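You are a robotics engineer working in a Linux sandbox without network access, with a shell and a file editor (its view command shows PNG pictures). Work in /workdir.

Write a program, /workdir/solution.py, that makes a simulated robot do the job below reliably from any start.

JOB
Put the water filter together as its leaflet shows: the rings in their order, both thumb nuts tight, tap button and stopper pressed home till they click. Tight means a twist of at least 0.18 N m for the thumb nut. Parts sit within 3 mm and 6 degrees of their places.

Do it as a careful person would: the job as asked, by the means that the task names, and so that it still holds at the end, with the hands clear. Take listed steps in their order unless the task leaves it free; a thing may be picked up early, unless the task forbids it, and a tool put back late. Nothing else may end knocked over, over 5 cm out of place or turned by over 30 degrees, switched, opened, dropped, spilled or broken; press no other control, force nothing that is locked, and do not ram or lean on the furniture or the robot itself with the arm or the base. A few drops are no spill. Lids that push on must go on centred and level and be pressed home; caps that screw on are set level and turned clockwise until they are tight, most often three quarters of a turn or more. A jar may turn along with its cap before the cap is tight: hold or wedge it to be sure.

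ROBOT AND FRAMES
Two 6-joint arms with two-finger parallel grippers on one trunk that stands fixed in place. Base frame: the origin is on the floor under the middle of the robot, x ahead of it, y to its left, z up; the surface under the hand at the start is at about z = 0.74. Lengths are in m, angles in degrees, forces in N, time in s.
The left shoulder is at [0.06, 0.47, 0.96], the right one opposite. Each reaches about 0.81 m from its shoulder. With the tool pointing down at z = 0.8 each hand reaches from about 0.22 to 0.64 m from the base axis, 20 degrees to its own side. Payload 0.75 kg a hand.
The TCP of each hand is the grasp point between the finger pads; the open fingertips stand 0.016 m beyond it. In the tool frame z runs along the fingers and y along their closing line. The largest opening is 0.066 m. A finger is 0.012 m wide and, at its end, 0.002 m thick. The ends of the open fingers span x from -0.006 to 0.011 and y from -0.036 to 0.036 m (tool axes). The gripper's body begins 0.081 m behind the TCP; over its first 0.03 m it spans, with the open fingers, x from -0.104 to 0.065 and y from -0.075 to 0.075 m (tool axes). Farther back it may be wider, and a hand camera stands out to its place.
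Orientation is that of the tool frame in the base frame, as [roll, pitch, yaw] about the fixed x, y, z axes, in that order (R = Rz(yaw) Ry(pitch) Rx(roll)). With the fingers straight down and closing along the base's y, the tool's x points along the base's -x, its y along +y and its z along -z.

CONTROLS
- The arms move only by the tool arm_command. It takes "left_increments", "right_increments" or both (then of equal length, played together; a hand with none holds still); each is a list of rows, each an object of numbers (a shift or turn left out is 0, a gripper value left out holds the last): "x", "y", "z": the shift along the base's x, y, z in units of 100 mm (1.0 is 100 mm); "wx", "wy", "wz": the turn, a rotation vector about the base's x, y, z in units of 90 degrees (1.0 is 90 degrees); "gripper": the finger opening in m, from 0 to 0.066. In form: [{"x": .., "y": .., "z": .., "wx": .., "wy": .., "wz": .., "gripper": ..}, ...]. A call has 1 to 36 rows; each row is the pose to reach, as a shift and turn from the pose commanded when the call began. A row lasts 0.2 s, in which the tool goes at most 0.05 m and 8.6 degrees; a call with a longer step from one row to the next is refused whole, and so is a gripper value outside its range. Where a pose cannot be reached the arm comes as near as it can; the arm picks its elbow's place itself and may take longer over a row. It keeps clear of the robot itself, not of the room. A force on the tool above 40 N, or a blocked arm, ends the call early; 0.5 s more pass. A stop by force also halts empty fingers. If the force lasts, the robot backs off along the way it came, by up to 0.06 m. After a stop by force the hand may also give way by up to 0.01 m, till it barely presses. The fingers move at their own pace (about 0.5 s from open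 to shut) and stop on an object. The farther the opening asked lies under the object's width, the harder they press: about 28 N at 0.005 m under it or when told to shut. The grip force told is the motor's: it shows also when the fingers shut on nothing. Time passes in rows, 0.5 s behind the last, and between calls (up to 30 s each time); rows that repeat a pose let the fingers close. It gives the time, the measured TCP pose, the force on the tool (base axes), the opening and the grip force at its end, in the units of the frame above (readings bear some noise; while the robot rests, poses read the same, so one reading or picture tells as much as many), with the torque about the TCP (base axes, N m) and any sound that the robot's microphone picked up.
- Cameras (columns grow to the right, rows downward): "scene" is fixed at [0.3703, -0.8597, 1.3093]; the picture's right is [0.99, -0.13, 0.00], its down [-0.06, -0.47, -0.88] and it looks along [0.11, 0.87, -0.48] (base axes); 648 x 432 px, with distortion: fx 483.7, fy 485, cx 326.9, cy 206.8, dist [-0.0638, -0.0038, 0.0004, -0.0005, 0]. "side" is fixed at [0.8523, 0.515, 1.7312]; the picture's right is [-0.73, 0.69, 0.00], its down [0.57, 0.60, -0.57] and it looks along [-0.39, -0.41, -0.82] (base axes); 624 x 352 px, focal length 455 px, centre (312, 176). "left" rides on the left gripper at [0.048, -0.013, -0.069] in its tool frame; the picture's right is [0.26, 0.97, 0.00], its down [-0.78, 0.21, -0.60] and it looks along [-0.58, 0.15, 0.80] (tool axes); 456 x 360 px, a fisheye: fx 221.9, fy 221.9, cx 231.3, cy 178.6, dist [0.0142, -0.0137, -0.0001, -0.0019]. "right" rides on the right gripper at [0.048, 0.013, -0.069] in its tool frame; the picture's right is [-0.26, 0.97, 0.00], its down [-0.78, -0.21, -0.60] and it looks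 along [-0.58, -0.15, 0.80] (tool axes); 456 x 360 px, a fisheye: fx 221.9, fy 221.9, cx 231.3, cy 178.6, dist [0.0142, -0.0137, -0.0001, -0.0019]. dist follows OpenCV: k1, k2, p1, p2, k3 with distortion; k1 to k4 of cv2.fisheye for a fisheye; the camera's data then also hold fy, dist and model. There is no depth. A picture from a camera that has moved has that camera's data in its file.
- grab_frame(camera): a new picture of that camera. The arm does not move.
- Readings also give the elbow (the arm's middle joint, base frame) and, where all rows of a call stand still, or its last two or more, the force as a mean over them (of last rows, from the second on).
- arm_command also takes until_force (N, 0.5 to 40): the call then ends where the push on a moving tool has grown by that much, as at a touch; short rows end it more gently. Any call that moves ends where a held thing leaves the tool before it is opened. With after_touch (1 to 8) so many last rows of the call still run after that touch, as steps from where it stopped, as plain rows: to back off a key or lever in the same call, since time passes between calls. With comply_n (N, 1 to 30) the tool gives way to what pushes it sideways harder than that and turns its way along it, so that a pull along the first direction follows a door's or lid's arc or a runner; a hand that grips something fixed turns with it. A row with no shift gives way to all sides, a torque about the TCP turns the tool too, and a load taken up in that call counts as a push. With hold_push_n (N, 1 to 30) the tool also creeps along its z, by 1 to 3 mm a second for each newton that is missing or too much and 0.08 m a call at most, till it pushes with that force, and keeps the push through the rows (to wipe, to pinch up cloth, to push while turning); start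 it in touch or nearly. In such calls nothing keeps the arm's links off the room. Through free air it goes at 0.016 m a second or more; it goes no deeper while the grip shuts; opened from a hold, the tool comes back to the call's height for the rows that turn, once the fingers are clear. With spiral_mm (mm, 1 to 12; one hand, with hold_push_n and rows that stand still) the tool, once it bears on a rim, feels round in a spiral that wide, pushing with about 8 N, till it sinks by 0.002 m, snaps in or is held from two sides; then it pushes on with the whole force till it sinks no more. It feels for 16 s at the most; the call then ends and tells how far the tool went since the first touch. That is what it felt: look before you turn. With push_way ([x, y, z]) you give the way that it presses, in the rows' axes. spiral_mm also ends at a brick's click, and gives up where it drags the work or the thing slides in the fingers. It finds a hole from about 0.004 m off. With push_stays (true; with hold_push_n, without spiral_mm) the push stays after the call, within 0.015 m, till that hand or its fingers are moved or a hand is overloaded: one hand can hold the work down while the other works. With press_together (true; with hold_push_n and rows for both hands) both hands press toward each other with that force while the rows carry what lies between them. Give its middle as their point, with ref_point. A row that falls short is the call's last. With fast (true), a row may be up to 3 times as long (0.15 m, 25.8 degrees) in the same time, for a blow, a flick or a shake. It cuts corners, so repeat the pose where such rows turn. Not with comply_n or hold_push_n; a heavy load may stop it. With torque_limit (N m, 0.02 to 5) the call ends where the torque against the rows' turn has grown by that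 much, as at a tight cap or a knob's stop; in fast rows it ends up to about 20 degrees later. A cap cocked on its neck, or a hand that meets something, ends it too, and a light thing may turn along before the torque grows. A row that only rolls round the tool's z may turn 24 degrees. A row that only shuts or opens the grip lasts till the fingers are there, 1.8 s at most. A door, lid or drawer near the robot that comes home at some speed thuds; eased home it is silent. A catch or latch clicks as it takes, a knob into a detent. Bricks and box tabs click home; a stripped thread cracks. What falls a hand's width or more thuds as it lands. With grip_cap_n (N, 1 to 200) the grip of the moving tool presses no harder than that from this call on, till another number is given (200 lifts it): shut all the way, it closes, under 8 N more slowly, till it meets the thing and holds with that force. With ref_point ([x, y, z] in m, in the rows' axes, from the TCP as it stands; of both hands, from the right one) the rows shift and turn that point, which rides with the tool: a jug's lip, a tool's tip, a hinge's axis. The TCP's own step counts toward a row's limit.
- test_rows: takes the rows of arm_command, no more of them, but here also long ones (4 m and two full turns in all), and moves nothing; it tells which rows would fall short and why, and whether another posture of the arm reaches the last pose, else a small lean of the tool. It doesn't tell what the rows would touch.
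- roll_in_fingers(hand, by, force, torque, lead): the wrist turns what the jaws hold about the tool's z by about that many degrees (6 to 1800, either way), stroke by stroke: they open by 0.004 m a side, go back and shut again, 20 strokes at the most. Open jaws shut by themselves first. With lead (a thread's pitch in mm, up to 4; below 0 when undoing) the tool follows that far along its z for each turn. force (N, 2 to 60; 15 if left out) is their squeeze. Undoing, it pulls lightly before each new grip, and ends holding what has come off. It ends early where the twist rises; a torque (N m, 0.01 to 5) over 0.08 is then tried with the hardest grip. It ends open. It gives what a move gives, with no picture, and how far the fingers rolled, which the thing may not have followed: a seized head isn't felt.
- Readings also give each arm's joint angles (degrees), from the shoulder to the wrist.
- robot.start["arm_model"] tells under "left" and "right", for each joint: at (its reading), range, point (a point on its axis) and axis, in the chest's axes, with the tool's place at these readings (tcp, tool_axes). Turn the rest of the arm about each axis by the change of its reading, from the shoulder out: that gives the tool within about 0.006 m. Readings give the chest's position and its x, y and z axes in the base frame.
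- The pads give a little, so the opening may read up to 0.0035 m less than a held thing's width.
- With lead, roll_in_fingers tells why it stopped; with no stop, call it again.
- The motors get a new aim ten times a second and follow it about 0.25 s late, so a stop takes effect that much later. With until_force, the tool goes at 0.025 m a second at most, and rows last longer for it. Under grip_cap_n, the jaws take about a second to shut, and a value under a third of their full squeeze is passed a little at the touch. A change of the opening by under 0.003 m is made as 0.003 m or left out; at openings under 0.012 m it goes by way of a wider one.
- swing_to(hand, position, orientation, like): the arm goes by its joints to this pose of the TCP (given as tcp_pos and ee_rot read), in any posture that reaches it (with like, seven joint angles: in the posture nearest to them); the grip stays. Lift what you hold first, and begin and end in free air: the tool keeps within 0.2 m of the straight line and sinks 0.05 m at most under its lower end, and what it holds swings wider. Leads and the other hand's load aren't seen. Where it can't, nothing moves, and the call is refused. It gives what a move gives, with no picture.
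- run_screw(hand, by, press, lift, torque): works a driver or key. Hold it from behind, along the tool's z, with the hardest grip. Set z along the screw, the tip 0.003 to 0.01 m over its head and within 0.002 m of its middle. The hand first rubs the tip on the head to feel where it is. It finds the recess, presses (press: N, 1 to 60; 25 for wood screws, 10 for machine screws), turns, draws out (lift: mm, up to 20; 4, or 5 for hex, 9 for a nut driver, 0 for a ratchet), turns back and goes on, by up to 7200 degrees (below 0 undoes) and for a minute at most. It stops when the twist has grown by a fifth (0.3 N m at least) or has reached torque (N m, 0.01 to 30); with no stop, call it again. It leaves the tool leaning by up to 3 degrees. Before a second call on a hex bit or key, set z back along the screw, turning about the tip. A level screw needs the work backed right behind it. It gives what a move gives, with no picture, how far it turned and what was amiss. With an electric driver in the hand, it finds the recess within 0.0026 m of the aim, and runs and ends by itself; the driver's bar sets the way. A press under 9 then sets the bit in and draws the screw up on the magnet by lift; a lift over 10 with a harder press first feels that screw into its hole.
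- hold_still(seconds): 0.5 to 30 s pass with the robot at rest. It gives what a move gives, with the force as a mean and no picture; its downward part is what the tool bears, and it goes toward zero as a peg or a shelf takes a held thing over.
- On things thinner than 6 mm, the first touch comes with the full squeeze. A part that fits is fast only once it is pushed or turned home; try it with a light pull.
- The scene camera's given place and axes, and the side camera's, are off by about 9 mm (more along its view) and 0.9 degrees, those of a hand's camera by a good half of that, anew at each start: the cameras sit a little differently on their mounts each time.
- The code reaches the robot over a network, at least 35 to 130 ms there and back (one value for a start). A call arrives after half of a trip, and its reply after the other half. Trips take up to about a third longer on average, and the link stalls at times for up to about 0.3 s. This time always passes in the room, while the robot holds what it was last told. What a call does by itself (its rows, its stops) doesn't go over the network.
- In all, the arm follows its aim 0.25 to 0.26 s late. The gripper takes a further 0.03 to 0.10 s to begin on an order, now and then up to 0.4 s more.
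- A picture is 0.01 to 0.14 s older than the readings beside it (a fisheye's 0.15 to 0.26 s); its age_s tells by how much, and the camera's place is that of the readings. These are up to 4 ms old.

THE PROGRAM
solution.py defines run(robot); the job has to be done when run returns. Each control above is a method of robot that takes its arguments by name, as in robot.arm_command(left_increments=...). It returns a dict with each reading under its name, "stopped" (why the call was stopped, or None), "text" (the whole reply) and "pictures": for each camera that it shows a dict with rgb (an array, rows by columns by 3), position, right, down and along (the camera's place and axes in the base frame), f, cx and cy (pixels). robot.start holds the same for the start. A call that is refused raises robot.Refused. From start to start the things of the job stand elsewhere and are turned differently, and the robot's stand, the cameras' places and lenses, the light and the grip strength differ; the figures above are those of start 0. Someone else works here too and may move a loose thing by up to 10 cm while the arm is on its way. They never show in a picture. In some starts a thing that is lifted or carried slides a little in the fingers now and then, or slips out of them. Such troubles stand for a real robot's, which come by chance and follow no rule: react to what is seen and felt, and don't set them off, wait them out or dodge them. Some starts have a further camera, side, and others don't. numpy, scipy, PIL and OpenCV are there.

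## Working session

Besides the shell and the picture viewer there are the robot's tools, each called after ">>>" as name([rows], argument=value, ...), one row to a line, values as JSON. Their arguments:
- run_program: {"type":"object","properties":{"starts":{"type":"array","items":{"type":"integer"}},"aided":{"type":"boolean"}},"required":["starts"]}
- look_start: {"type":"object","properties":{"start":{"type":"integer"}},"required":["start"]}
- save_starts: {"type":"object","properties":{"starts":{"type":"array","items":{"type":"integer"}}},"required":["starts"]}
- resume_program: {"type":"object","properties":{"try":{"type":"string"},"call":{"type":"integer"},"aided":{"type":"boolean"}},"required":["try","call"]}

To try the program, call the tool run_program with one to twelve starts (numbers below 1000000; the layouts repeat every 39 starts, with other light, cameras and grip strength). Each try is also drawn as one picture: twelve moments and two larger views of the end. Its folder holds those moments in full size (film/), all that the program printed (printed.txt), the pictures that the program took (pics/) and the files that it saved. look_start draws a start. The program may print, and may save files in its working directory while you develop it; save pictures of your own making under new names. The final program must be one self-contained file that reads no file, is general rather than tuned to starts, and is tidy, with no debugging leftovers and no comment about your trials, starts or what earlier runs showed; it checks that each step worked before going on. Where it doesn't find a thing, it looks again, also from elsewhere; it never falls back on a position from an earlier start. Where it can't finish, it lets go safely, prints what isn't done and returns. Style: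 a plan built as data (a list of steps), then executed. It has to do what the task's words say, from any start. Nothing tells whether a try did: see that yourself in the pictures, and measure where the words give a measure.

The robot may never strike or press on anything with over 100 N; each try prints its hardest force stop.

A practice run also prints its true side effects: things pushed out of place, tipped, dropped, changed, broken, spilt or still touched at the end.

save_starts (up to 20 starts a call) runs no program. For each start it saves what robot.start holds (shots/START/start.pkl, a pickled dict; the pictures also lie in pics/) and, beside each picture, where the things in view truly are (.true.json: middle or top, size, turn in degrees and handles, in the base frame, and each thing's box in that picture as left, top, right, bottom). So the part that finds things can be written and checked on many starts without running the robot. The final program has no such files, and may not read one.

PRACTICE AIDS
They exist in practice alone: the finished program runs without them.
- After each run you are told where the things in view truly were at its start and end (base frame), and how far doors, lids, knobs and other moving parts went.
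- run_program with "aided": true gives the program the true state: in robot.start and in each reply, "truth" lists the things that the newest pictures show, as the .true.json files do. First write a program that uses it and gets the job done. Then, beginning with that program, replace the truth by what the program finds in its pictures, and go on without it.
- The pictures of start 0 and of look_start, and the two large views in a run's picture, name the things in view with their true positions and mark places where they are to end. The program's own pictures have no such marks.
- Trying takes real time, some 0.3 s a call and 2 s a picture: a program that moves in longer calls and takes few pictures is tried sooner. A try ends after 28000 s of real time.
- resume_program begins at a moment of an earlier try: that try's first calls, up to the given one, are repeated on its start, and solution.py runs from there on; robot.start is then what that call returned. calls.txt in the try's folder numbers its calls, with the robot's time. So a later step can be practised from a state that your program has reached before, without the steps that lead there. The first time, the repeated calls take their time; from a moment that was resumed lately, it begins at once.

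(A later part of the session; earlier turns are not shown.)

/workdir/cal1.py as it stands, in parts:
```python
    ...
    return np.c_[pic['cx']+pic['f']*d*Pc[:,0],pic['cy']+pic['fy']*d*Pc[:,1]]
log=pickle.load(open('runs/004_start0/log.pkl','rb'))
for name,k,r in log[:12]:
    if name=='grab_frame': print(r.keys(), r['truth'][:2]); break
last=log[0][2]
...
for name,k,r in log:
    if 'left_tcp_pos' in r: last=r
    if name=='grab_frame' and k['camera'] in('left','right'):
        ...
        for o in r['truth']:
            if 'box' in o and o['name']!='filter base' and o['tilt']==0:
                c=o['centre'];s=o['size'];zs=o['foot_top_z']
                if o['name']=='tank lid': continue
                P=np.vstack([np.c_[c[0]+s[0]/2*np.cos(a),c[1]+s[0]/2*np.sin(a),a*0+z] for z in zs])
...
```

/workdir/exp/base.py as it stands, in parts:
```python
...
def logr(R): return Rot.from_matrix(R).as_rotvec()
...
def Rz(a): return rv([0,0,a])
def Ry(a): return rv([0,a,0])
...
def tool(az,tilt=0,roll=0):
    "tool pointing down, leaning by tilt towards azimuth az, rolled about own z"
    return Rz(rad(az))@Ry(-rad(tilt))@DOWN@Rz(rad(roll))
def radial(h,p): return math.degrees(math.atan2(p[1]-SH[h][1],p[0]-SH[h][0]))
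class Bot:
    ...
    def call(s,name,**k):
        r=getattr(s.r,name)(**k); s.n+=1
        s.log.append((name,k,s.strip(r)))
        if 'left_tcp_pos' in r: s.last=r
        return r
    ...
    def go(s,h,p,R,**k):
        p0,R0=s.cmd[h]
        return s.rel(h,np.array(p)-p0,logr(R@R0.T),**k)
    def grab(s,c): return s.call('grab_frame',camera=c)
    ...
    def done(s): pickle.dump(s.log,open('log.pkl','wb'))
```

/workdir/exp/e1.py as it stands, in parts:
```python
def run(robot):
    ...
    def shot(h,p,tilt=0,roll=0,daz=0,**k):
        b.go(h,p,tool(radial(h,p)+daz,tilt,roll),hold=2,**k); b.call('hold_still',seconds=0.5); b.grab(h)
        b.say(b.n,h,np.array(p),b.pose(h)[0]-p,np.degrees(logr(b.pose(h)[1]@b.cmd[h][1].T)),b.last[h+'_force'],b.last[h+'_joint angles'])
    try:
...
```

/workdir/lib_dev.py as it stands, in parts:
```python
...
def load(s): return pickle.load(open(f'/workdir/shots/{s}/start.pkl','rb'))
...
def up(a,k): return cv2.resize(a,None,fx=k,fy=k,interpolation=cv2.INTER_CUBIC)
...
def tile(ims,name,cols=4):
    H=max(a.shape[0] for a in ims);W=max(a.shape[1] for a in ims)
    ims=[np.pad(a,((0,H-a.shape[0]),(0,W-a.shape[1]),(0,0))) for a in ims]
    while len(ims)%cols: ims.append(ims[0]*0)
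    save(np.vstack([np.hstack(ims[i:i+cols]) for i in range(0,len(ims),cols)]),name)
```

```bash
mkdir -p /workdir/src; cd /workdir; cat > src/a_geom.py <<'E'
import math
from dataclasses import dataclass, field

import cv2
import numpy as np
from scipy.spatial.transform import Rotation

# ---------------------------------------------------------------- geometry

UP = np.array([0.0, 0.0, 1.0])
HANDS = ("left", "right")
rad, deg = math.radians, math.degrees
norm = np.linalg.norm


def unit(v):
    return np.asarray(v, float) / max(norm(v), 1e-12)


def turn(vector):
    """Rotation matrix of a rotation vector."""
    return cv2.Rodrigues(np.asarray(vector, float))[0]


def turn_vector(matrix):
    return Rotation.from_matrix(matrix).as_rotvec()


def turn_onto(a, b):
    """The smallest rotation that takes direction a to direction b."""
    axis = np.cross(a, b)
    if norm(axis) < 1e-9:
        axis = np.cross(a, [1.0, 0.0, 0.0] if abs(a[0]) < 0.9 else [0.0, 1.0, 0.0])
    return turn(unit(axis) * angle_between(a, b))


def angle_between(a, b):
    return math.atan2(norm(np.cross(a, b)), float(np.dot(a, b)))


def skew(v):
    return np.array([[0.0, -v[2], v[1]], [v[2], 0.0, -v[0]], [-v[1], v[0], 0.0]])


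def pose(position=(0.0, 0.0, 0.0), rotation=None):
    T = np.eye(4)
    T[:3, 3] = position
    if rotation is not None:
        T[:3, :3] = rotation
    return T


def inverse(T):
    return pose(-T[:3, :3].T @ T[:3, 3], T[:3, :3].T)


def carry(T, points):
    """Points given in frame T, expressed in the outer frame."""
    return np.asarray(points, float) @ T[:3, :3].T + T[:3, 3]


def shifted(T, shift):
    return pose(T[:3, 3] + shift, T[:3, :3])


def nudged(T, step):
    """T moved by a small shift and turn, both given in its own axes."""
    return T @ pose(step[:3], turn(step[3:]))


def difference(A, B):
    """The step, in the axes of A, that takes A to B."""
    D = inverse(A) @ B
    return np.r_[D[:3, 3], turn_vector(D[:3, :3])]


def adjoint(T):
    """Maps a step in the axes of T to the same motion as a step in the outer frame."""
    A = np.zeros((6, 6))
    A[:3, :3] = A[3:, 3:] = T[:3, :3]
    A[:3, 3:] = skew(T[:3, 3]) @ T[:3, :3]
    return A


def turned_about(T, point, vector):
    R = turn(vector)
    return pose(point + R @ (T[:3, 3] - point), R @ T[:3, :3])


def tilt_of(T):
    return deg(angle_between(T[:3, 2], UP))


E
cat > src/c_camera.py <<'E'
# ---------------------------------------------------------------- cameras


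class Picture:
    """One picture with its lens; all 3D points are in the camera's own frame."""

    def __init__(self, data):
        self.rgb = np.asarray(data["rgb"], np.uint8)
        self.height, self.width = self.rgb.shape[:2]
        self.focal = np.array([data["f"], data.get("fy", data["f"])], float)
        self.centre = np.array([data["cx"], data["cy"]], float)
        self.fisheye = data.get("model") == "fisheye"
        self.dist = np.asarray(data.get("dist", np.zeros(5)), float)
        axes = np.column_stack([data["right"], data["down"], data["along"]])
        self.read_pose = pose(data["position"], Rotation.from_matrix(axes).as_matrix())
        self.smooth = cv2.GaussianBlur(self.rgb.astype(np.float32), (0, 0), 0.7)
        self.usable = np.full((self.height, self.width), 255, np.uint8)
        if self.fisheye:
            v, u = np.mgrid[:self.height, :self.width]
            self.usable[np.hypot(u - self.centre[0], v - self.centre[1]) > 0.99 * self.focal[0]] = 0
        self.usable[:3] = self.usable[-3:] = self.usable[:, :3] = self.usable[:, -3:] = 0

    def project(self, P):
        P = np.asarray(P, float)
        k = self.dist
        if self.fisheye:
            r = np.hypot(P[..., 0], P[..., 1]) + 1e-12
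            a = np.minimum(np.arctan2(r, P[..., 2]), 1.35)
            s = a * a
            xy = P[..., :2] * (a * (1 + s * (k[0] + s * (k[1] + s * (k[2] + s * k[3])))) / r)[..., None]
        else:
            x, y = np.moveaxis(np.clip(P[..., :2] / np.maximum(P[..., 2:], 1e-6), -1.1, 1.1), -1, 0)
            s = x * x + y * y
            gain = 1 + s * (k[0] + s * (k[1] + s * k[4]))
            xy = np.stack([x * gain + 2 * k[2] * x * y + k[3] * (s + 2 * x * x),
                           y * gain + k[2] * (s + 2 * y * y) + 2 * k[3] * x * y], -1)
        return xy * self.focal + self.centre

    def rays(self, pixels):
        pixels = np.asarray(pixels, float).reshape(-1, 1, 2)
        K = np.array([[self.focal[0], 0, self.centre[0]], [0, self.focal[1], self.centre[1]], [0, 0, 1]])
        undistort = cv2.fisheye.undistortPoints if self.fisheye else cv2.undistortPoints
        xy = undistort(pixels, K, self.dist).reshape(-1, 2)
        rays = np.column_stack([xy, np.ones(len(xy))])
        return rays / norm(rays, axis=1, keepdims=True)

    def slopes(self, P):
        """Derivative of the pixel by the point, as an array [point, pixel axis, space axis]."""
        steps = 1e-5 * np.eye(3)[:, None]
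        return np.moveaxis(self.project(P + steps) - self.project(P), 0, -1) / 1e-5

    def shows(self, pixels):
        u, v = np.moveaxis(np.rint(pixels).astype(int), -1, 0)
        return self.usable[np.clip(v, 0, self.height - 1), np.clip(u, 0, self.width - 1)] > 0

    def sample(self, pixels, image=None):
        image = self.smooth if image is None else image
        return cv2.remap(image, pixels.astype(np.float32), None, cv2.INTER_LINEAR, borderMode=cv2.BORDER_REPLICATE)


E
python3 -c "
from lib_dev import *
import cv2
ims=[]
for s in range(0,39,2):
    p=load(s)['pictures']['right' if s%4 else 'left']; a=p['rgb'].copy(); cv2.circle(a,(int(p['cx']),int(p['cy'])),int(p['f']*1.0),(0,255,0)); ims.append(cv2.resize(a,None,fx=.8,fy=.8,interpolation=cv2.INTER_AREA)); print(s,p['f'],p['cx'],p['cy'],p['dist'],p['age_s'])
tile(ims,'a',5)
"
```

```text
0 221.9 231.3 178.6 [ 0.0142 -0.0137 -0.0001 -0.0019] 0.176
2 221.9 231.3 178.6 [ 0.0142 -0.0137 -0.0001 -0.0019] 0.18
4 221.9 231.3 178.6 [ 0.0142 -0.0137 -0.0001 -0.0019] 0.181
6 221.9 231.3 178.6 [ 0.0142 -0.0137 -0.0001 -0.0019] 0.162
8 221.9 231.3 178.6 [ 0.0142 -0.0137 -0.0001 -0.0019] 0.176
10 221.9 231.3 178.6 [ 0.0142 -0.0137 -0.0001 -0.0019] 0.226
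12 221.9 231.3 178.6 [ 0.0142 -0.0137 -0.0001 -0.0019] 0.207
14 221.9 231.3 178.6 [ 0.0142 -0.0137 -0.0001 -0.0019] 0.224
16 221.9 231.3 178.6 [ 0.0142 -0.0137 -0.0001 -0.0019] 0.184
18 221.9 231.3 178.6 [ 0.0142 -0.0137 -0.0001 -0.0019] 0.235
20 221.9 231.3 178.6 [ 0.0142 -0.0137 -0.0001 -0.0019] 0.192
22 221.9 231.3 178.6 [ 0.0142 -0.0137 -0.0001 -0.0019] 0.231
24 221.9 231.3 178.6 [ 0.0142 -0.0137 -0.0001 -0.0019] 0.195
26 221.9 231.3 178.6 [ 0.0142 -0.0137 -0.0001 -0.0019] 0.189
28 221.9 231.3 178.6 [ 0.0142 -0.0137 -0.0001 -0.0019] 0.215
30 221.9 231.3 178.6 [ 0.0142 -0.0137 -0.0001 -0.0019] 0.22
32 221.9 231.3 178.6 [ 0.0142 -0.0137 -0.0001 -0.0019] 0.25
34 221.9 231.3 178.6 [ 0.0142 -0.0137 -0.0001 -0.0019] 0.172
36 221.9 231.3 178.6 [ 0.0142 -0.0137 -0.0001 -0.0019] 0.175
38 221.9 231.3 178.6 [ 0.0142 -0.0137 -0.0001 -0.0019] 0.187
```

View /workdir/v/a.png

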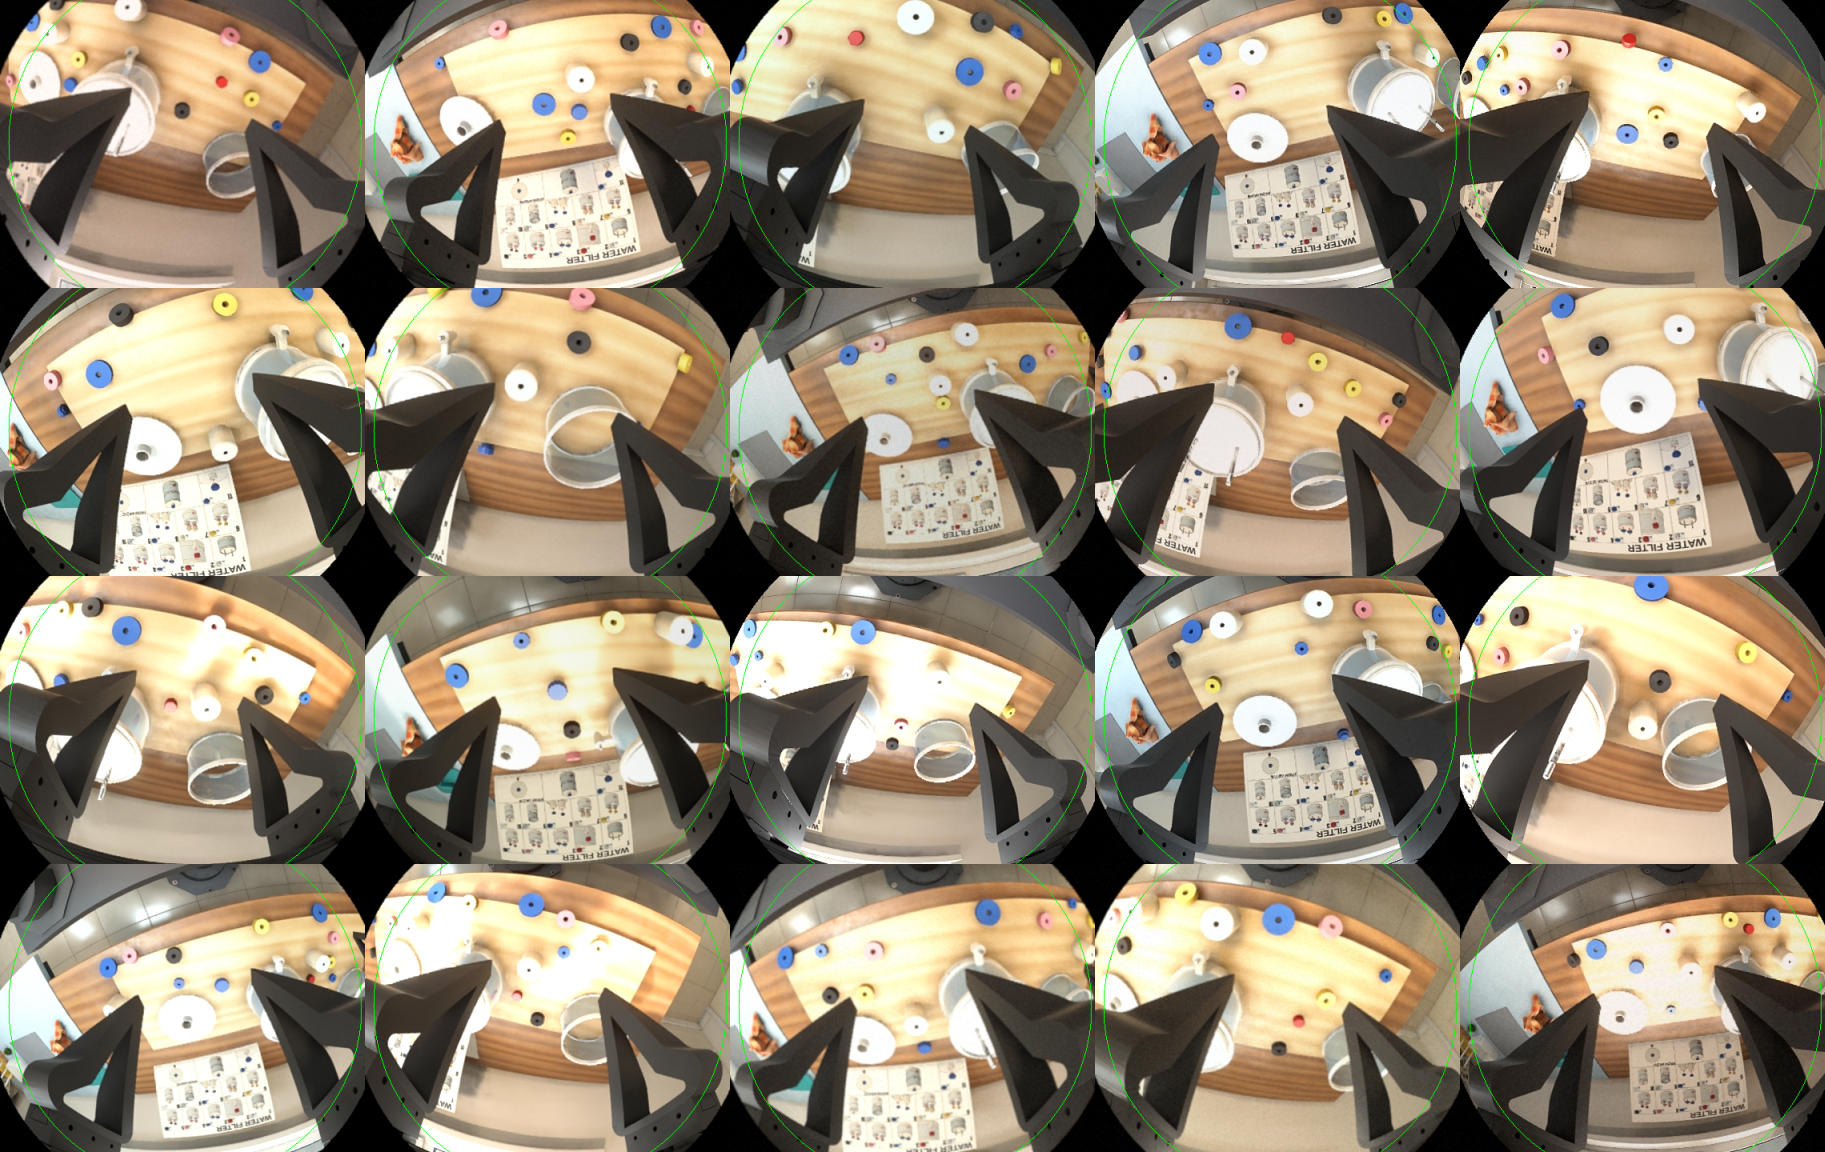

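```bash
cd /workdir; python3 -c "
from lib_dev import *
def g(f):
    a=np.array(Image.open(f)).astype(float)/255
    return up((a**0.55*255).astype(np.uint8),2)
tile([g('runs/003_start0/pics/002_right.png'),g('runs/003_start0/pics/009_right.png'),g('runs/003_start0/pics/007_right.png'),g('runs/004_start0/pics/085_right.png')],'a',2)
"
```

```text
(no output)
```

View /workdir/v/a.png

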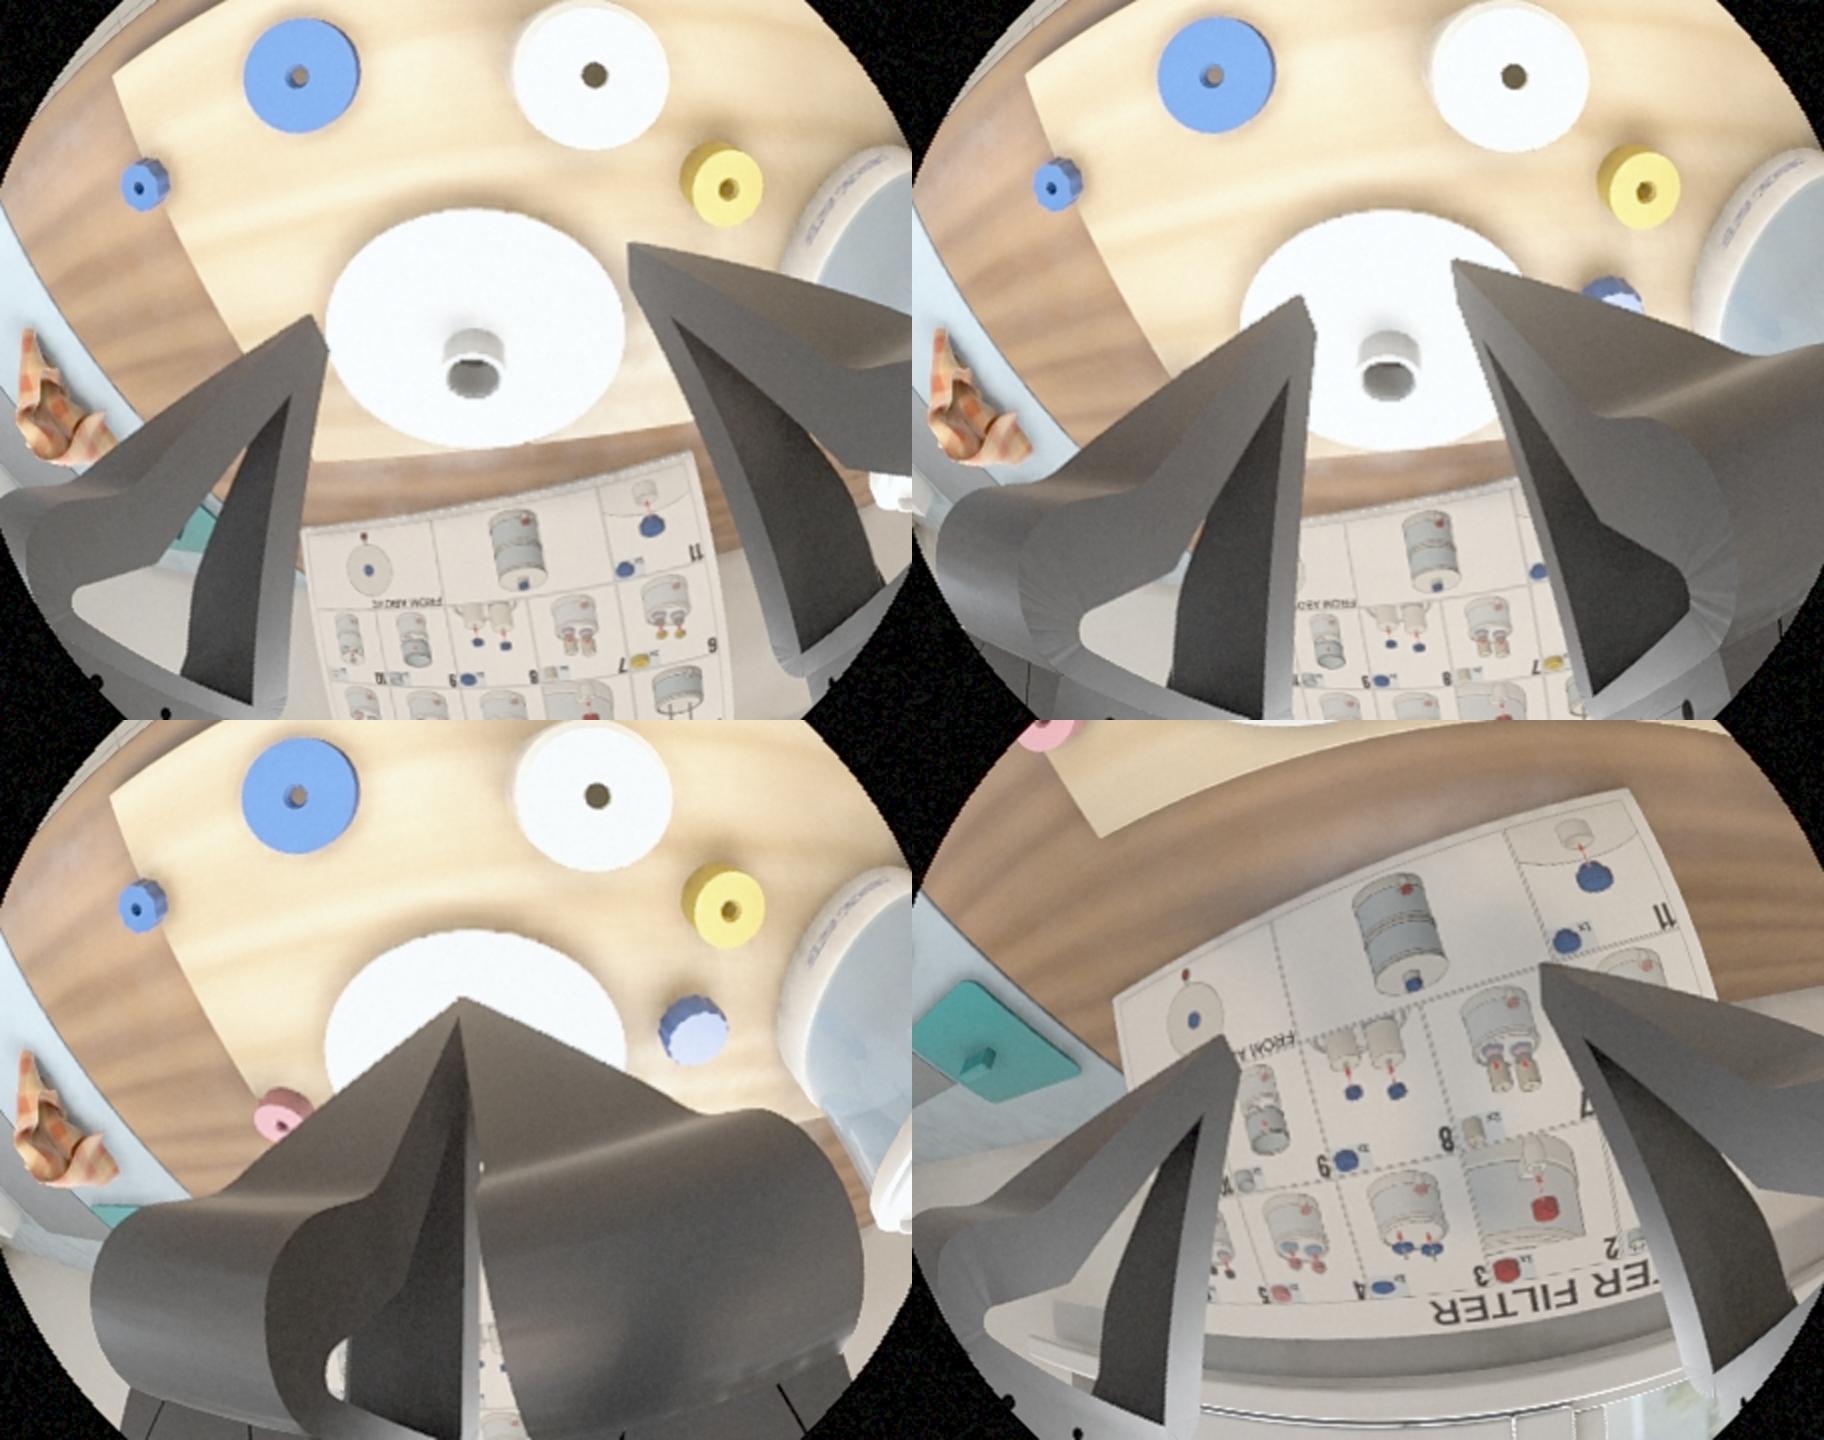

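```bash
cd /workdir; cat > dev_fit.py <<'E'
import sys
exec(open('/workdir/src/a_geom.py').read()); exec(open('/workdir/src/c_camera.py').read())
from lib_dev import *
from scipy.optimize import least_squares
np.set_printoptions(precision=2,suppress=True,linewidth=200)
def eul(e): return Rotation.from_euler('xyz',e,degrees=True).as_matrix()
def through(tubes,eye,P,shrink=2e-4,beyond=False):
    "length of segment eye->P inside tubes"
    d=P-eye; L=norm(d,axis=1); d=d/L[:,None]; total=np.zeros(len(P))
    if beyond: L=L+1
    a=d[:,0]**2+d[:,1]**2+1e-12; dz=np.where(abs(d[:,2])<1e-9,1e-9,d[:,2])
    for t in tubes:
        ri,ro,z0,z1=t[:4]; e=eye[:2]-np.array(t[4:6] if len(t)>4 else (0,0))
        ta,tb=(z0+shrink-eye[2])/dz,(z1-shrink-eye[2])/dz
        lo,hi=np.maximum(np.minimum(ta,tb),0),np.minimum(np.maximum(ta,tb),L)
        mid=-(d[:,:2]@e)/a
        for r,sg in ((ro-shrink,1),(ri+shrink if ri else 0,-1)):
            half=np.sqrt(np.maximum(mid**2-(e@e-r*r)/a,0))
            total+=sg*np.maximum(np.minimum(hi,mid+half)-np.maximum(lo,mid-half),0)
    return total
def edges(tubes,eye,n=48):
    P=[];D=[];I=[]
    a=np.arange(n)*2*np.pi/n; c,s=np.cos(a),np.sin(a)
    for i,t in enumerate(tubes):
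        ri,ro,z0,z1=t[:4]; o=np.array([*(t[4:6] if len(t)>4 else (0,0)),0.])
        for j,(r,z) in enumerate([(ro,z0),(ro,z1),(ri,z0),(ri,z1)]):
            if r: P.append(o+np.c_[r*c,r*s,0*c+z]);D.append(np.c_[-s,c,0*c]);I.append(np.full(n,i*10+j))
        e=eye[:2]-o[:2]; 
        if norm(e)>ro:
            for sg in (-1,1):
                b=math.atan2(e[1],e[0])+sg*math.acos(ro/norm(e)); z=np.linspace(z0,z1,10)[1:-1]
                P.append(o+np.c_[0*z+ro*math.cos(b),0*z+ro*math.sin(b),z]);D.append(np.tile(UP,(8,1)));I.append(np.full(8,i*10+5))
    return np.vstack(P),np.vstack(D),np.concatenate(I)
def search(pic,uv,nrm,w):
    s=np.arange(-w-1,w+1.01,0.5)
    pts=uv[:,None]+nrm[:,None]*s[None,:,None]
    tan=nrm[:,::-1]*[1,-1]
    c=sum(pic.sample(pts+k*tan[:,None]) for k in(-1,0,1))/3
    g=c[:,2:]-c[:,:-2]; s=s[1:-1]
    m=g.mean(2); mag=np.sqrt(0.5*m*m+((g-m[...,None])**2).sum(2)*1.5)
    pk=(mag[:,1:-1]>=mag[:,:-2])&(mag[:,1:-1]>mag[:,2:])
    sc=np.where(pk,np.sqrt(mag[:,1:-1])*np.exp(-0.5*(s[1:-1]/w)**2),0)
    i=sc.argmax(1)+1; k=np.arange(len(uv))
    l,m,r=mag[k,i-1],mag[k,i],mag[k,i+1]
    off=s[i]+0.5*np.clip(0.5*(l-r)/(l-2*m+r-1e-9),-1,1)
    return off,np.where(sc.max(1)>0,m,0)
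def views(run):
    log=pickle.load(open(run+'/log.pkl','rb')); out=[]; last=log[0][2]
    for i,(name,k,r) in enumerate(log):
        if 'left_tcp_pos' in r: last=r
        if name=='grab_frame' and k['camera'] in HANDS:
            h=k['camera']; pic=Picture(r['pictures'][h]); pic.i=i; pic.h=h; pic.tool=pose(last[h+'_tcp_pos'],eul(last[h+'_ee_rot'])); pic.q=np.array(last[h+'_joint angles']); pic.opening=last[h+'_opening']; pic.force=last[h+'_force']; pic.moment=last[h+'_moment']; pic.truth=r.get('truth')
            out.append(pic)
    return out,log
def draw(pic,uvs,k=2,col=(0,255,0)):
    a=up(pic.rgb,k)
    for u in uvs:
        cv2.circle(a,tuple(np.rint(((u+.5)*k-.5)*16).astype(int)),12,col,-1,cv2.LINE_AA,4)
    return a
E
cat > cal2.py <<'E'
from dev_fit import *
SH={'rubber seat':[(0.005,0.028,0,0.009)],'mineral ring':[(0.005,0.02,0,0.018)],'thumb nut':[(0.004,0.0143,0,0.016)],'ceramic candle':[(0.005,0.027,0,0.062)],'filler stopper':[(0,0.0193,0.011,0.025)],'tank lid':[(0,0.088,0.008,0.012)],'upper tank':[(0.08,0.086,0.103,0.105)],'filter base':[]}
SH['carbon ring']=SH['sand ring']=SH['mineral ring']
def dark(pic):
    m=(pic.smooth.max(2)<95).astype(np.uint8); m=cv2.morphologyEx(m,cv2.MORPH_OPEN,np.ones((3,3)))
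    n,l,st,_=cv2.connectedComponentsWithStats(m); big=np.isin(l,[i for i in range(1,n) if st[i,4]>5000])
    pic.usable[cv2.dilate(big.astype(np.uint8),np.ones((7,7)))>0]=0
def samples(pic,C,things):
    PP=[];DD=[]
    for tubes,T in things:
        eye=carry(inverse(T),C[:3,3]); P,D,_=edges(tubes,eye); ok=through(tubes,eye,P)<2e-4
        PP.append(carry(T,P[ok]));DD.append(D[ok]@T[:3,:3].T)
    P=np.vstack(PP);D=np.vstack(DD)
    ok=np.ones(len(P),bool)
    for tubes,T in things: ok&=through(tubes,carry(inverse(T),C[:3,3]),carry(inverse(T),P))<5e-4
    ok&=through([(0,0.088,0,0.135)],C[:3,3]-BASE,P-BASE)<1e-3
    Pc=carry(inverse(C),P); uv=pic.project(Pc); ok&=pic.shows(uv)
    return P[ok],Pc[ok],(D@C[:3,:3])[ok],uv[ok]
def solve(pic,things,C):
    g=pic.smooth; gx=cv2.Sobel(g,cv2.CV_32F,1,0)/4; gy=cv2.Sobel(g,cv2.CV_32F,0,1)/4
    E=cv2.GaussianBlur(np.minimum(np.sqrt((gx**2+gy**2).sum(2)),40),(0,0),1.5); E-=cv2.GaussianBlur(E,(0,0),6)
    P,Pc,D,uv=samples(pic,C,things); best=(-1e9,)
    for a in np.arange(-7,7.1,0.5):
      for b in np.arange(-7,7.1,0.5):
        for c in (-4,-2,0,2,4):
            C2=turned_about(C,pic.tool[:3,3]-pic.tool[:3,2]*0.1,C[:3,:3]@np.radians([a,b,c]))
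            s=pic.sample(pic.project(carry(inverse(C2),P))[None],E).sum()
            if s>best[0]: best=(s,C2)
    C0=C; C=best[1]
    for w in (8,8,6,6,4,4,3,3,2,2,2):
        P,Pc,D,uv=samples(pic,C,things); S=pic.slopes(Pc); t=np.einsum('nij,nj->ni',S,D); t/=norm(t,axis=1)[:,None]; n=t[:,::-1]*[1,-1]
        off,mag=search(pic,uv,n,w); g=np.einsum('ni,nij->nj',n,S); J=-np.c_[g,np.cross(Pc,g)]
        x=np.zeros(6)
        for _ in range(5):
            W=np.clip((mag-3)/12,0,1)/(1+((off-J@x)/(w/4))**2); pr=np.diag([1/0.02**2]*3+[1/0.1**2]*3)
            H=J.T@(J*W[:,None]); x=np.linalg.solve(H+pr,J.T@(W*off)+pr@difference(C,C0))
        C=nudged(C,x)
    pic.H=H; pic.uv=uv; pic.q_=(W.sum(),np.median(abs(off)))
    return C
if __name__=='__main__':
  res=[]
  for run in sys.argv[1:]:
    V,log=views(run); tr=log[0][2]['truth']
    b=[o for o in tr if o['name']=='filter base'][0]; y=rad(b['yaw']); BASE=np.array([b['centre'][0]-0.0195*math.sin(y),b['centre'][1]+0.0195*math.cos(y),0.752])
    things=[(SH[o['name']],pose(o['centre'][:2]+o['foot_top_z'][:1])) for o in tr if o['tilt']==0 and SH[o['name']]]
    ims=[]
    for pic in V:
        dark(pic)
        try: C=solve(pic,things,pic.read_pose)
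        except Exception as e: print(pic.i,e); continue
        T=C@inverse(pic.read_pose)@pic.tool; d=difference(pic.tool,T)
        print(pic.i,pic.h,'tool-frame d',d[:3]*1000,np.degrees(d[3:]),np.round(pic.q_,2),np.sqrt(np.diag(np.linalg.inv(pic.H+1e-3*np.eye(6))))*[1e3,1e3,1e3,57,57,57])
        ims.append(draw(pic,pic.uv,1)); res.append(dict(run=run,i=pic.i,h=pic.h,C=C,H=pic.H,q=pic.q,tool=pic.tool,read=pic.read_pose,n=pic.q_,force=pic.force,moment=pic.moment))
    tile(ims[:24],'a',6)
  pickle.dump(res,open('cal2.pkl','wb'))
E
sed -i 's/> 0.99 \* self.focal\[0\]/> 1.03 * self.focal[0]/' src/c_camera.py; time python3 cal2.py runs/004_start0
```

```text
4 left tool-frame d [-5.65  0.78  2.97] [-0.11  0.46 -2.15] [399.39   0.39] [0.46 0.68 0.43 0.13 0.05 0.04]
7 left tool-frame d [-4.57 -0.9   2.54] [-0.42  0.25 -2.22] [372.51   0.41] [0.66 0.88 0.61 0.18 0.08 0.05]
10 left tool-frame d [-2.69 -1.97  1.68] [-0.61 -0.32 -2.22] [285.81   0.32] [0.74 0.99 0.69 0.23 0.08 0.06]
13 left tool-frame d [-5.41 -3.02  1.58] [-0.29  0.66 -1.77] [146.56   0.16] [2.74 2.7  2.16 0.44 0.21 0.5 ]
16 left tool-frame d [-4.18 -1.85  2.45] [-0.08  0.41 -1.7 ] [378.69   0.4 ] [0.56 0.74 0.61 0.18 0.06 0.07]
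19 left tool-frame d [-4.4  -2.31  3.63] [-0.82  0.13 -2.21] [357.35   0.52] [0.85 0.8  0.28 0.14 0.12 0.07]
22 left tool-frame d [-5.39 -0.45  2.72] [-0.32  0.63 -2.13] [323.05   0.42] [0.58 0.52 0.2  0.12 0.1  0.05]
25 left tool-frame d [-4.21  0.06  3.43] [-0.1   0.48 -1.73] [357.99   0.41] [0.41 0.34 0.16 0.09 0.08 0.04]
28 left tool-frame d [16.19 -2.69  4.96] [-1.22  4.29  2.3 ] [121.28   0.95] [1.11 0.67 0.33 0.13 0.14 0.07]
31 left tool-frame d [-4.54  1.48  1.42] [ 1.45  0.73 -1.73] [221.63   0.49] [0.29 0.73 0.16 0.21 0.07 0.08]
34 left tool-frame d [-4.42 -0.33  2.4 ] [ 0.26  0.35 -1.83] [154.87   0.36] [0.6  0.8  0.21 0.28 0.23 0.16]
37 left tool-frame d [-3.85  0.13  2.93] [-0.04  0.39 -1.73] [288.95   0.42] [0.26 0.42 0.22 0.1  0.06 0.06]
40 left tool-frame d [-3.95 -0.56  2.54] [-0.01  0.25 -1.57] [256.47   0.3 ] [0.28 0.42 0.26 0.13 0.1  0.07]
43 left tool-frame d [-1.17 -2.05  0.77] [ 0.57 -2.49 -1.95] [113.78   0.4 ] [0.81 0.35 0.51 0.16 0.35 0.13]
46 left tool-frame d [-4.23 -2.8   0.5 ] [-0.5   2.46 -3.4 ] [83.75  0.38] [1.35 1.29 0.59 0.7  0.68 0.85]
49 left tool-frame d [ 4.45 -2.74  0.36] [-0.37 -2.66 -2.21] [191.84   0.47] [0.65 0.79 0.46 0.19 0.16 0.09]
52 left tool-frame d [ 1.93 -8.36 -1.81] [-2.04 -2.32 -1.94] [164.48   0.52] [0.88 0.49 0.34 0.13 0.15 0.1 ]
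55 left tool-frame d [-5.76  0.94  2.13] [ 0.05  0.6  -2.12] [442.7    0.35] [0.5  0.71 0.29 0.12 0.08 0.04]
58 right tool-frame d [-7.52 -2.66  8.88] [ 4.78 -0.75  0.67] [572.63   0.36] [0.43 0.45 0.18 0.09 0.08 0.05]
61 right tool-frame d [-7.54 -1.88  9.23] [ 4.02 -0.14 -0.02] [296.13   0.5 ] [0.27 0.29 0.18 0.08 0.07 0.06]
64 right tool-frame d [-2.64  0.65  9.91] [ 5.45 -2.74  1.01] [162.41   0.59] [0.59 0.59 0.32 0.17 0.16 0.12]
67 right tool-frame d [-4.22 -0.72  8.82] [ 4.36 -2.01  0.53] [109.71   0.73] [0.53 1.04 0.39 0.44 0.21 0.14]
70 right tool-frame d [-5.81 -2.72  2.34] [ 2.07 -0.84  0.29] [114.27   0.53] [0.97 1.44 0.86 0.6  0.18 0.12]
73 OpenCV(4.12.0) /io/opencv/modules/imgproc/src/imgwarp.cpp:1703: error: (-215:Assertion failed) !_map1.empty() in function 'remap'

76 OpenCV(4.12.0) /io/opencv/modules/imgproc/src/imgwarp.cpp:1703: error: (-215:Assertion failed) !_map1.empty() in function 'remap'

79 OpenCV(4.12.0) /io/opencv/modules/imgproc/src/imgwarp.cpp:1703: error: (-215:Assertion failed) !_map1.empty() in function 'remap'

real	0m14.793s
user	0m14.355s
sys	0m0.382s
```

```bash
cd /workdir; cat > exp/kin.py <<'E'
UPPER=np.array([0.0596,0,0.3]); FORE=0.3; HANDL=0.1997
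SG={'left':np.array([-1,1,1,-1,1,-1]),'right':np.ones(6)}
def th_of(h,q): return np.radians(np.array(q)[[0,1,3,4,5,6]])*SG[h]
def fk(h,t):
    R=Rz(t[0])@Ry(t[1]); p=SH[h]+R@UPPER; R=R@Ry(t[2])@Rz(t[3]); p=p+R[:,2]*FORE; R=R@Ry(t[4])@Rz(t[5]); return p+R[:,2]*HANDL,R
def ik(h,p,R):
    W=p-R[:,2]*HANDL-SH[h]; a=math.atan2(W[1],W[0]); d=np.linalg.norm(W); L=np.linalg.norm(UPPER); o=math.atan2(UPPER[0],UPPER[2])
    if d>0.595: return None
    e=math.acos((d*d-L*L-FORE**2)/(2*L*FORE)); s=math.atan2(math.hypot(W[0],W[1]),W[2])-math.atan2(FORE*math.sin(e),L+FORE*math.cos(e))
    t=[a,s-o,e+o]; M=(Rz(a)@Ry(t[1]+t[2])).T@R
    return np.array(t+[math.atan2(M[1,2],M[0,2]),math.acos(np.clip(M[2,2],-1,1)),math.atan2(M[2,1],-M[2,0])])
E
cat > exp/e2.py <<'E'
def run(robot):
    b=Bot(robot); rng=np.random.default_rng(int(robot.start['left_tcp_pos'][0]*1e4))
    base=[o for o in robot.start['truth'] if o['name']=='filter base'][0]['centre']
    try:
        for h in SH:
            s=1 if h=='left' else -1
            p=b.cmd[h][0]; b.go(h,[p[0],p[1],1.08],b.cmd[h][1]); b.go(h,[0.27,0.45*s,1.08],tool(0))
        for h in SH:
            s=1 if h=='left' else -1
            n=0
            while n<30:
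                p=np.array([rng.uniform(0.25,0.6),s*rng.uniform(-0.08,0.45),rng.uniform(0.92,1.1)])
                if n>=22: p=np.array([base[0]+rng.uniform(-0.13,0.03),base[1]+s*rng.uniform(-0.05,0.13),rng.uniform(1.0,1.06)])
                if np.hypot(*(p[:2]-base[:2]))<0.25 and p[2]<1.03: p[2]=1.03
                R=tool(radial(h,p)+rng.uniform(-40,40),rng.uniform(-15,40),rng.uniform(-70,70)*(n<22))
                t=ik(h,p,R)
                if t is None or not(25<math.degrees(t[4])<120) or abs(t[3])>1.2 or abs(t[5])>2 or t[1]>1.15: continue
                c=p+R@[0.048,0,-0.069]; d=R@[-0.35,0,0.93]; g=c+d*(0.752-c[2])/d[2]
                if d[2]>-0.6 or not(0.27<g[0]<0.62 and abs(g[1])<0.42): continue
                n+=1
                b.go(h,p,R,hold=2,grip=[0.066,0.066,0.05,0.066,0.066,0.035,0.066,0.02][n%8]); b.call('hold_still',seconds=0.5); b.grab(h)
            b.go(h,[0.27,0.45*s,1.08],tool(0))
        b.grab('scene')
    finally: b.done()
E
cat exp/base.py exp/kin.py exp/e2.py > solution.py; python3 -c "
from lib_dev import *
exec(open('solution.py').read())
for s in range(0,39,6):
    d=load(s)
    for h in SH:
        p,R=fk(h,th_of(h,d['arm_model'][h]['at'])); print(s,h,d['chest position'],np.round((p-d[h+'_tcp_pos'])*1e3,2),np.degrees(logr(R@eul(d[h+'_ee_rot']).T)).round(2),np.degrees(ik(h,p,R)-th_of(h,d['arm_model'][h]['at'])).round(2))
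"
```

```text
0 left [-0.0, -0.0001, 0.9601] [-0.14  0.05  0.21] [ 0.01  0.03 -0.01] [ 0. -0. -0. -0.  0. -0.]
0 right [-0.0, -0.0001, 0.9601] [ 0.02  0.29 -0.01] [-0.05  0.04  0.02] [ 0.  0. -0.  0. -0. -0.]
6 left [-0.0, -0.0001, 0.9601] [0.1  0.01 0.22] [ 0.03  0.08 -0.05] [-0. -0.  0. -0. -0.  0.]
6 right [-0.0, -0.0001, 0.9601] [-0.15  0.14 -0.2 ] [-0.01  0.05  0.02] [ 0.  0. -0.  0.  0.  0.]
12 left [-0.0001, 0.0001, 0.9601] [ 0.41 -0.06  0.01] [-0.03  0.05 -0.07] [ 0.  0. -0. -0.  0. -0.]
12 right [-0.0001, 0.0001, 0.9601] [0.01 0.   0.06] [0.04 0.01 0.07] [ 0. -0.  0.  0. -0.  0.]
18 left [0.0, 0.0001, 0.96] [-0.21  0.04 -0.02] [-0.01  0.07 -0.02] [ 0.  0. -0. -0.  0.  0.]
18 right [0.0, 0.0001, 0.96] [-0.13  0.05 -0.  ] [-0.03  0.07 -0.  ] [ 0. -0.  0. -0.  0.  0.]
24 left [-0.0002, -0.0001, 0.96] [-0.12  0.01 -0.07] [ 0.01  0.1  -0.02] [ 0. -0.  0.  0. -0.  0.]
24 right [-0.0002, -0.0001, 0.96] [-0.08 -0.14  0.07] [ 0.05  0.07 -0.02] [ 0. -0. -0. -0.  0.  0.]
30 left [-0.0, 0.0001, 0.9599] [ 0.09 -0.23  0.01] [ 0.    0.06 -0.11] [-0.  0. -0.  0. -0.  0.]
30 right [-0.0, 0.0001, 0.9599] [-0.09 -0.13  0.02] [-0.04  0.03  0.  ] [-0. -0.  0.  0. -0. -0.]
36 left [-0.0001, -0.0001, 0.9601] [ 0.01  0.12 -0.02] [ 0.02  0.01 -0.02] [ 0.  0.  0. -0.  0.  0.]
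36 right [-0.0001, -0.0001, 0.9601] [-0.09 -0.04  0.22] [0.01 0.07 0.03] [ 0.  0. -0.  0.  0.  0.]
```

>>> run_program(starts=[0,27,24], aided=true)

```text
start 0: the program ran to its end; ended at 260 s after 187 calls; force stops 0; side effects: none; picture: runs/005_start0/film.png
truly, at the start (base frame, m): filter base middle [0.417, 0.096, 0.861], turned -93.0 degrees; rubber seat middle [0.262, 0.379, 0.756], turned 15.0 degrees; mineral ring middle [0.235, 0.287, 0.759], turned 17.0 degrees; upper tank middle [0.547, 0.428, 0.804], turned -121.0 degrees; carbon ring middle [0.443, 0.241, 0.761], turned -71.0 degrees; ceramic candle middle [0.234, 0.073, 0.783], turned 157.0 degrees; rubber seat middle [0.271, -0.223, 0.756], turned -120.0 degrees; mineral ring middle [0.453, -0.323, 0.761], turned -106.0 degrees; carbon ring middle [0.224, -0.136, 0.761], turned 73.0 degrees; sand ring middle [0.356, 0.396, 0.761], turned 104.0 degrees; sand ring middle [0.366, -0.04, 0.761], turned -144.0 degrees; ceramic candle middle [0.301, -0.109, 0.783], turned -176.0 degrees; tank lid middle [0.443, -0.186, 0.769], turned -93.0 degrees; thumb nut middle [0.403, 0.515, 0.76], turned -81.0 degrees; thumb nut middle [0.284, -0.334, 0.76], turned -125.0 degrees; filler stopper middle [0.435, -0.058, 0.764], turned -111.0 degrees
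truly, at the end (base frame, m): filter base middle [0.417, 0.096, 0.861], turned -93.0 degrees; rubber seat middle [0.262, 0.379, 0.756], turned 15.0 degrees; mineral ring middle [0.235, 0.287, 0.759], turned 17.0 degrees; upper tank middle [0.547, 0.428, 0.804], turned -121.0 degrees; carbon ring middle [0.443, 0.241, 0.761], turned -71.0 degrees; ceramic candle middle [0.234, 0.073, 0.783], turned 157.0 degrees; rubber seat middle [0.271, -0.223, 0.756], turned -120.0 degrees; mineral ring middle [0.453, -0.323, 0.761], turned -106.0 degrees; carbon ring middle [0.224, -0.136, 0.761], turned 73.0 degrees; sand ring middle [0.356, 0.396, 0.761], turned 104.0 degrees; sand ring middle [0.366, -0.04, 0.761], turned -144.0 degrees; ceramic candle middle [0.301, -0.109, 0.783], turned -176.0 degrees; tank lid middle [0.443, -0.186, 0.769], turned -93.0 degrees; thumb nut middle [0.403, 0.515, 0.76], turned -81.0 degrees; thumb nut middle [0.284, -0.334, 0.76], turned -125.0 degrees; filler stopper middle [0.435, -0.058, 0.764], turned -111.0 degrees

start 27: the program ran to its end; ended at 269 s after 187 calls; force stops 0; side effects: none; picture: runs/005_start27/film.png
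truly, at the start (base frame, m): filter base middle [0.396, 0.064, 0.861], turned -91.0 degrees; rubber seat middle [0.425, 0.205, 0.756], turned -92.0 degrees; mineral ring middle [0.236, 0.485, 0.761], turned 114.0 degrees; upper tank middle [0.521, 0.369, 0.804], turned -107.0 degrees; carbon ring middle [0.304, 0.506, 0.761], turned 30.0 degrees; ceramic candle middle [0.338, 0.211, 0.783], turned -91.0 degrees; rubber seat middle [0.249, -0.348, 0.756], turned 72.0 degrees; mineral ring middle [0.211, -0.188, 0.761], turned 130.0 degrees; carbon ring middle [0.25, 0.125, 0.761], turned 69.0 degrees; sand ring middle [0.289, 0.402, 0.761], turned 31.0 degrees; sand ring middle [0.21, -0.068, 0.761], turned -112.0 degrees; ceramic candle middle [0.322, -0.09, 0.783], turned -33.0 degrees; tank lid middle [0.482, -0.246, 0.769], turned -111.0 degrees; thumb nut middle [0.384, 0.484, 0.76], turned -177.0 degrees; thumb nut middle [0.27, -0.275, 0.76], turned 33.0 degrees; filler stopper middle [0.292, -0.185, 0.764], turned 171.0 degrees
truly, at the end (base frame, m): filter base middle [0.396, 0.064, 0.861], turned -91.0 degrees; rubber seat middle [0.425, 0.205, 0.756], turned -92.0 degrees; mineral ring middle [0.236, 0.485, 0.761], turned 114.0 degrees; upper tank middle [0.521, 0.369, 0.804], turned -107.0 degrees; carbon ring middle [0.304, 0.506, 0.761], turned 30.0 degrees; ceramic candle middle [0.338, 0.211, 0.783], turned -91.0 degrees; rubber seat middle [0.249, -0.348, 0.756], turned 72.0 degrees; mineral ring middle [0.211, -0.188, 0.761], turned 130.0 degrees; carbon ring middle [0.25, 0.125, 0.761], turned 69.0 degrees; sand ring middle [0.289, 0.402, 0.761], turned 31.0 degrees; sand ring middle [0.21, -0.068, 0.761], turned -112.0 degrees; ceramic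 candle middle [0.322, -0.09, 0.783], turned -33.0 degrees; tank lid middle [0.482, -0.246, 0.769], turned -111.0 degrees; thumb nut middle [0.384, 0.484, 0.76], turned -177.0 degrees; thumb nut middle [0.27, -0.275, 0.76], turned 33.0 degrees; filler stopper middle [0.292, -0.185, 0.764], turned 171.0 degrees

start 24: the program ran to its end; ended at 257 s after 187 calls; force stops 0; side effects: none; picture: runs/005_start24/film.png
truly, at the start (base frame, m): filter base middle [0.494, -0.038, 0.861], turned -90.0 degrees; rubber seat middle [0.318, -0.027, 0.756], turned -177.0 degrees; mineral ring middle [0.552, 0.113, 0.761], turned -70.0 degrees; upper tank middle [0.589, 0.248, 0.804], turned 92.0 degrees; carbon ring middle [0.633, 0.103, 0.761], turned -107.0 degrees; ceramic candle middle [0.374, 0.157, 0.783], turned -2.0 degrees; rubber seat middle [0.326, -0.372, 0.756], turned 75.0 degrees; mineral ring middle [0.522, -0.16, 0.761], turned -178.0 degrees; carbon ring middle [0.347, -0.475, 0.761], turned -62.0 degrees; sand ring middle [0.43, 0.423, 0.755], turned -122.0 degrees; sand ring middle [0.322, -0.112, 0.761], turned 53.0 degrees; ceramic candle middle [0.451, -0.269, 0.783], turned 1.0 degrees; tank lid middle [0.597, -0.336, 0.769], turned -92.0 degrees; thumb nut middle [0.541, 0.373, 0.76], turned 21.0 degrees; thumb nut middle [0.404, -0.331, 0.76], turned -36.0 degrees; filler stopper middle [0.419, -0.452, 0.764], turned 124.0 degrees
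truly, at the end (base frame, m): filter base middle [0.494, -0.038, 0.861], turned -90.0 degrees; rubber seat middle [0.318, -0.027, 0.756], turned -177.0 degrees; mineral ring middle [0.552, 0.113, 0.761], turned -70.0 degrees; upper tank middle [0.589, 0.248, 0.804], turned 92.0 degrees; carbon ring middle [0.633, 0.103, 0.761], turned -107.0 degrees; ceramic candle middle [0.374, 0.157, 0.783], turned -2.0 degrees; rubber seat middle [0.326, -0.372, 0.756], turned 75.0 degrees; mineral ring middle [0.522, -0.16, 0.761], turned -178.0 degrees; carbon ring middle [0.347, -0.475, 0.761], turned -62.0 degrees; sand ring middle [0.43, 0.423, 0.755], turned -122.0 degrees; sand ring middle [0.322, -0.112, 0.761], turned 53.0 degrees; ceramic candle middle [0.451, -0.269, 0.783], turned 1.0 degrees; tank lid middle [0.597, -0.336, 0.769], turned -92.0 degrees; thumb nut middle [0.541, 0.373, 0.76], turned 21.0 degrees; thumb nut middle [0.404, -0.331, 0.76], turned -36.0 degrees; filler stopper middle [0.419, -0.452, 0.764], turned 124.0 degrees
```

```bash
cd /workdir; ls runs
```

```text
003_start0
004_start0
005_start0
005_start24
005_start27
```

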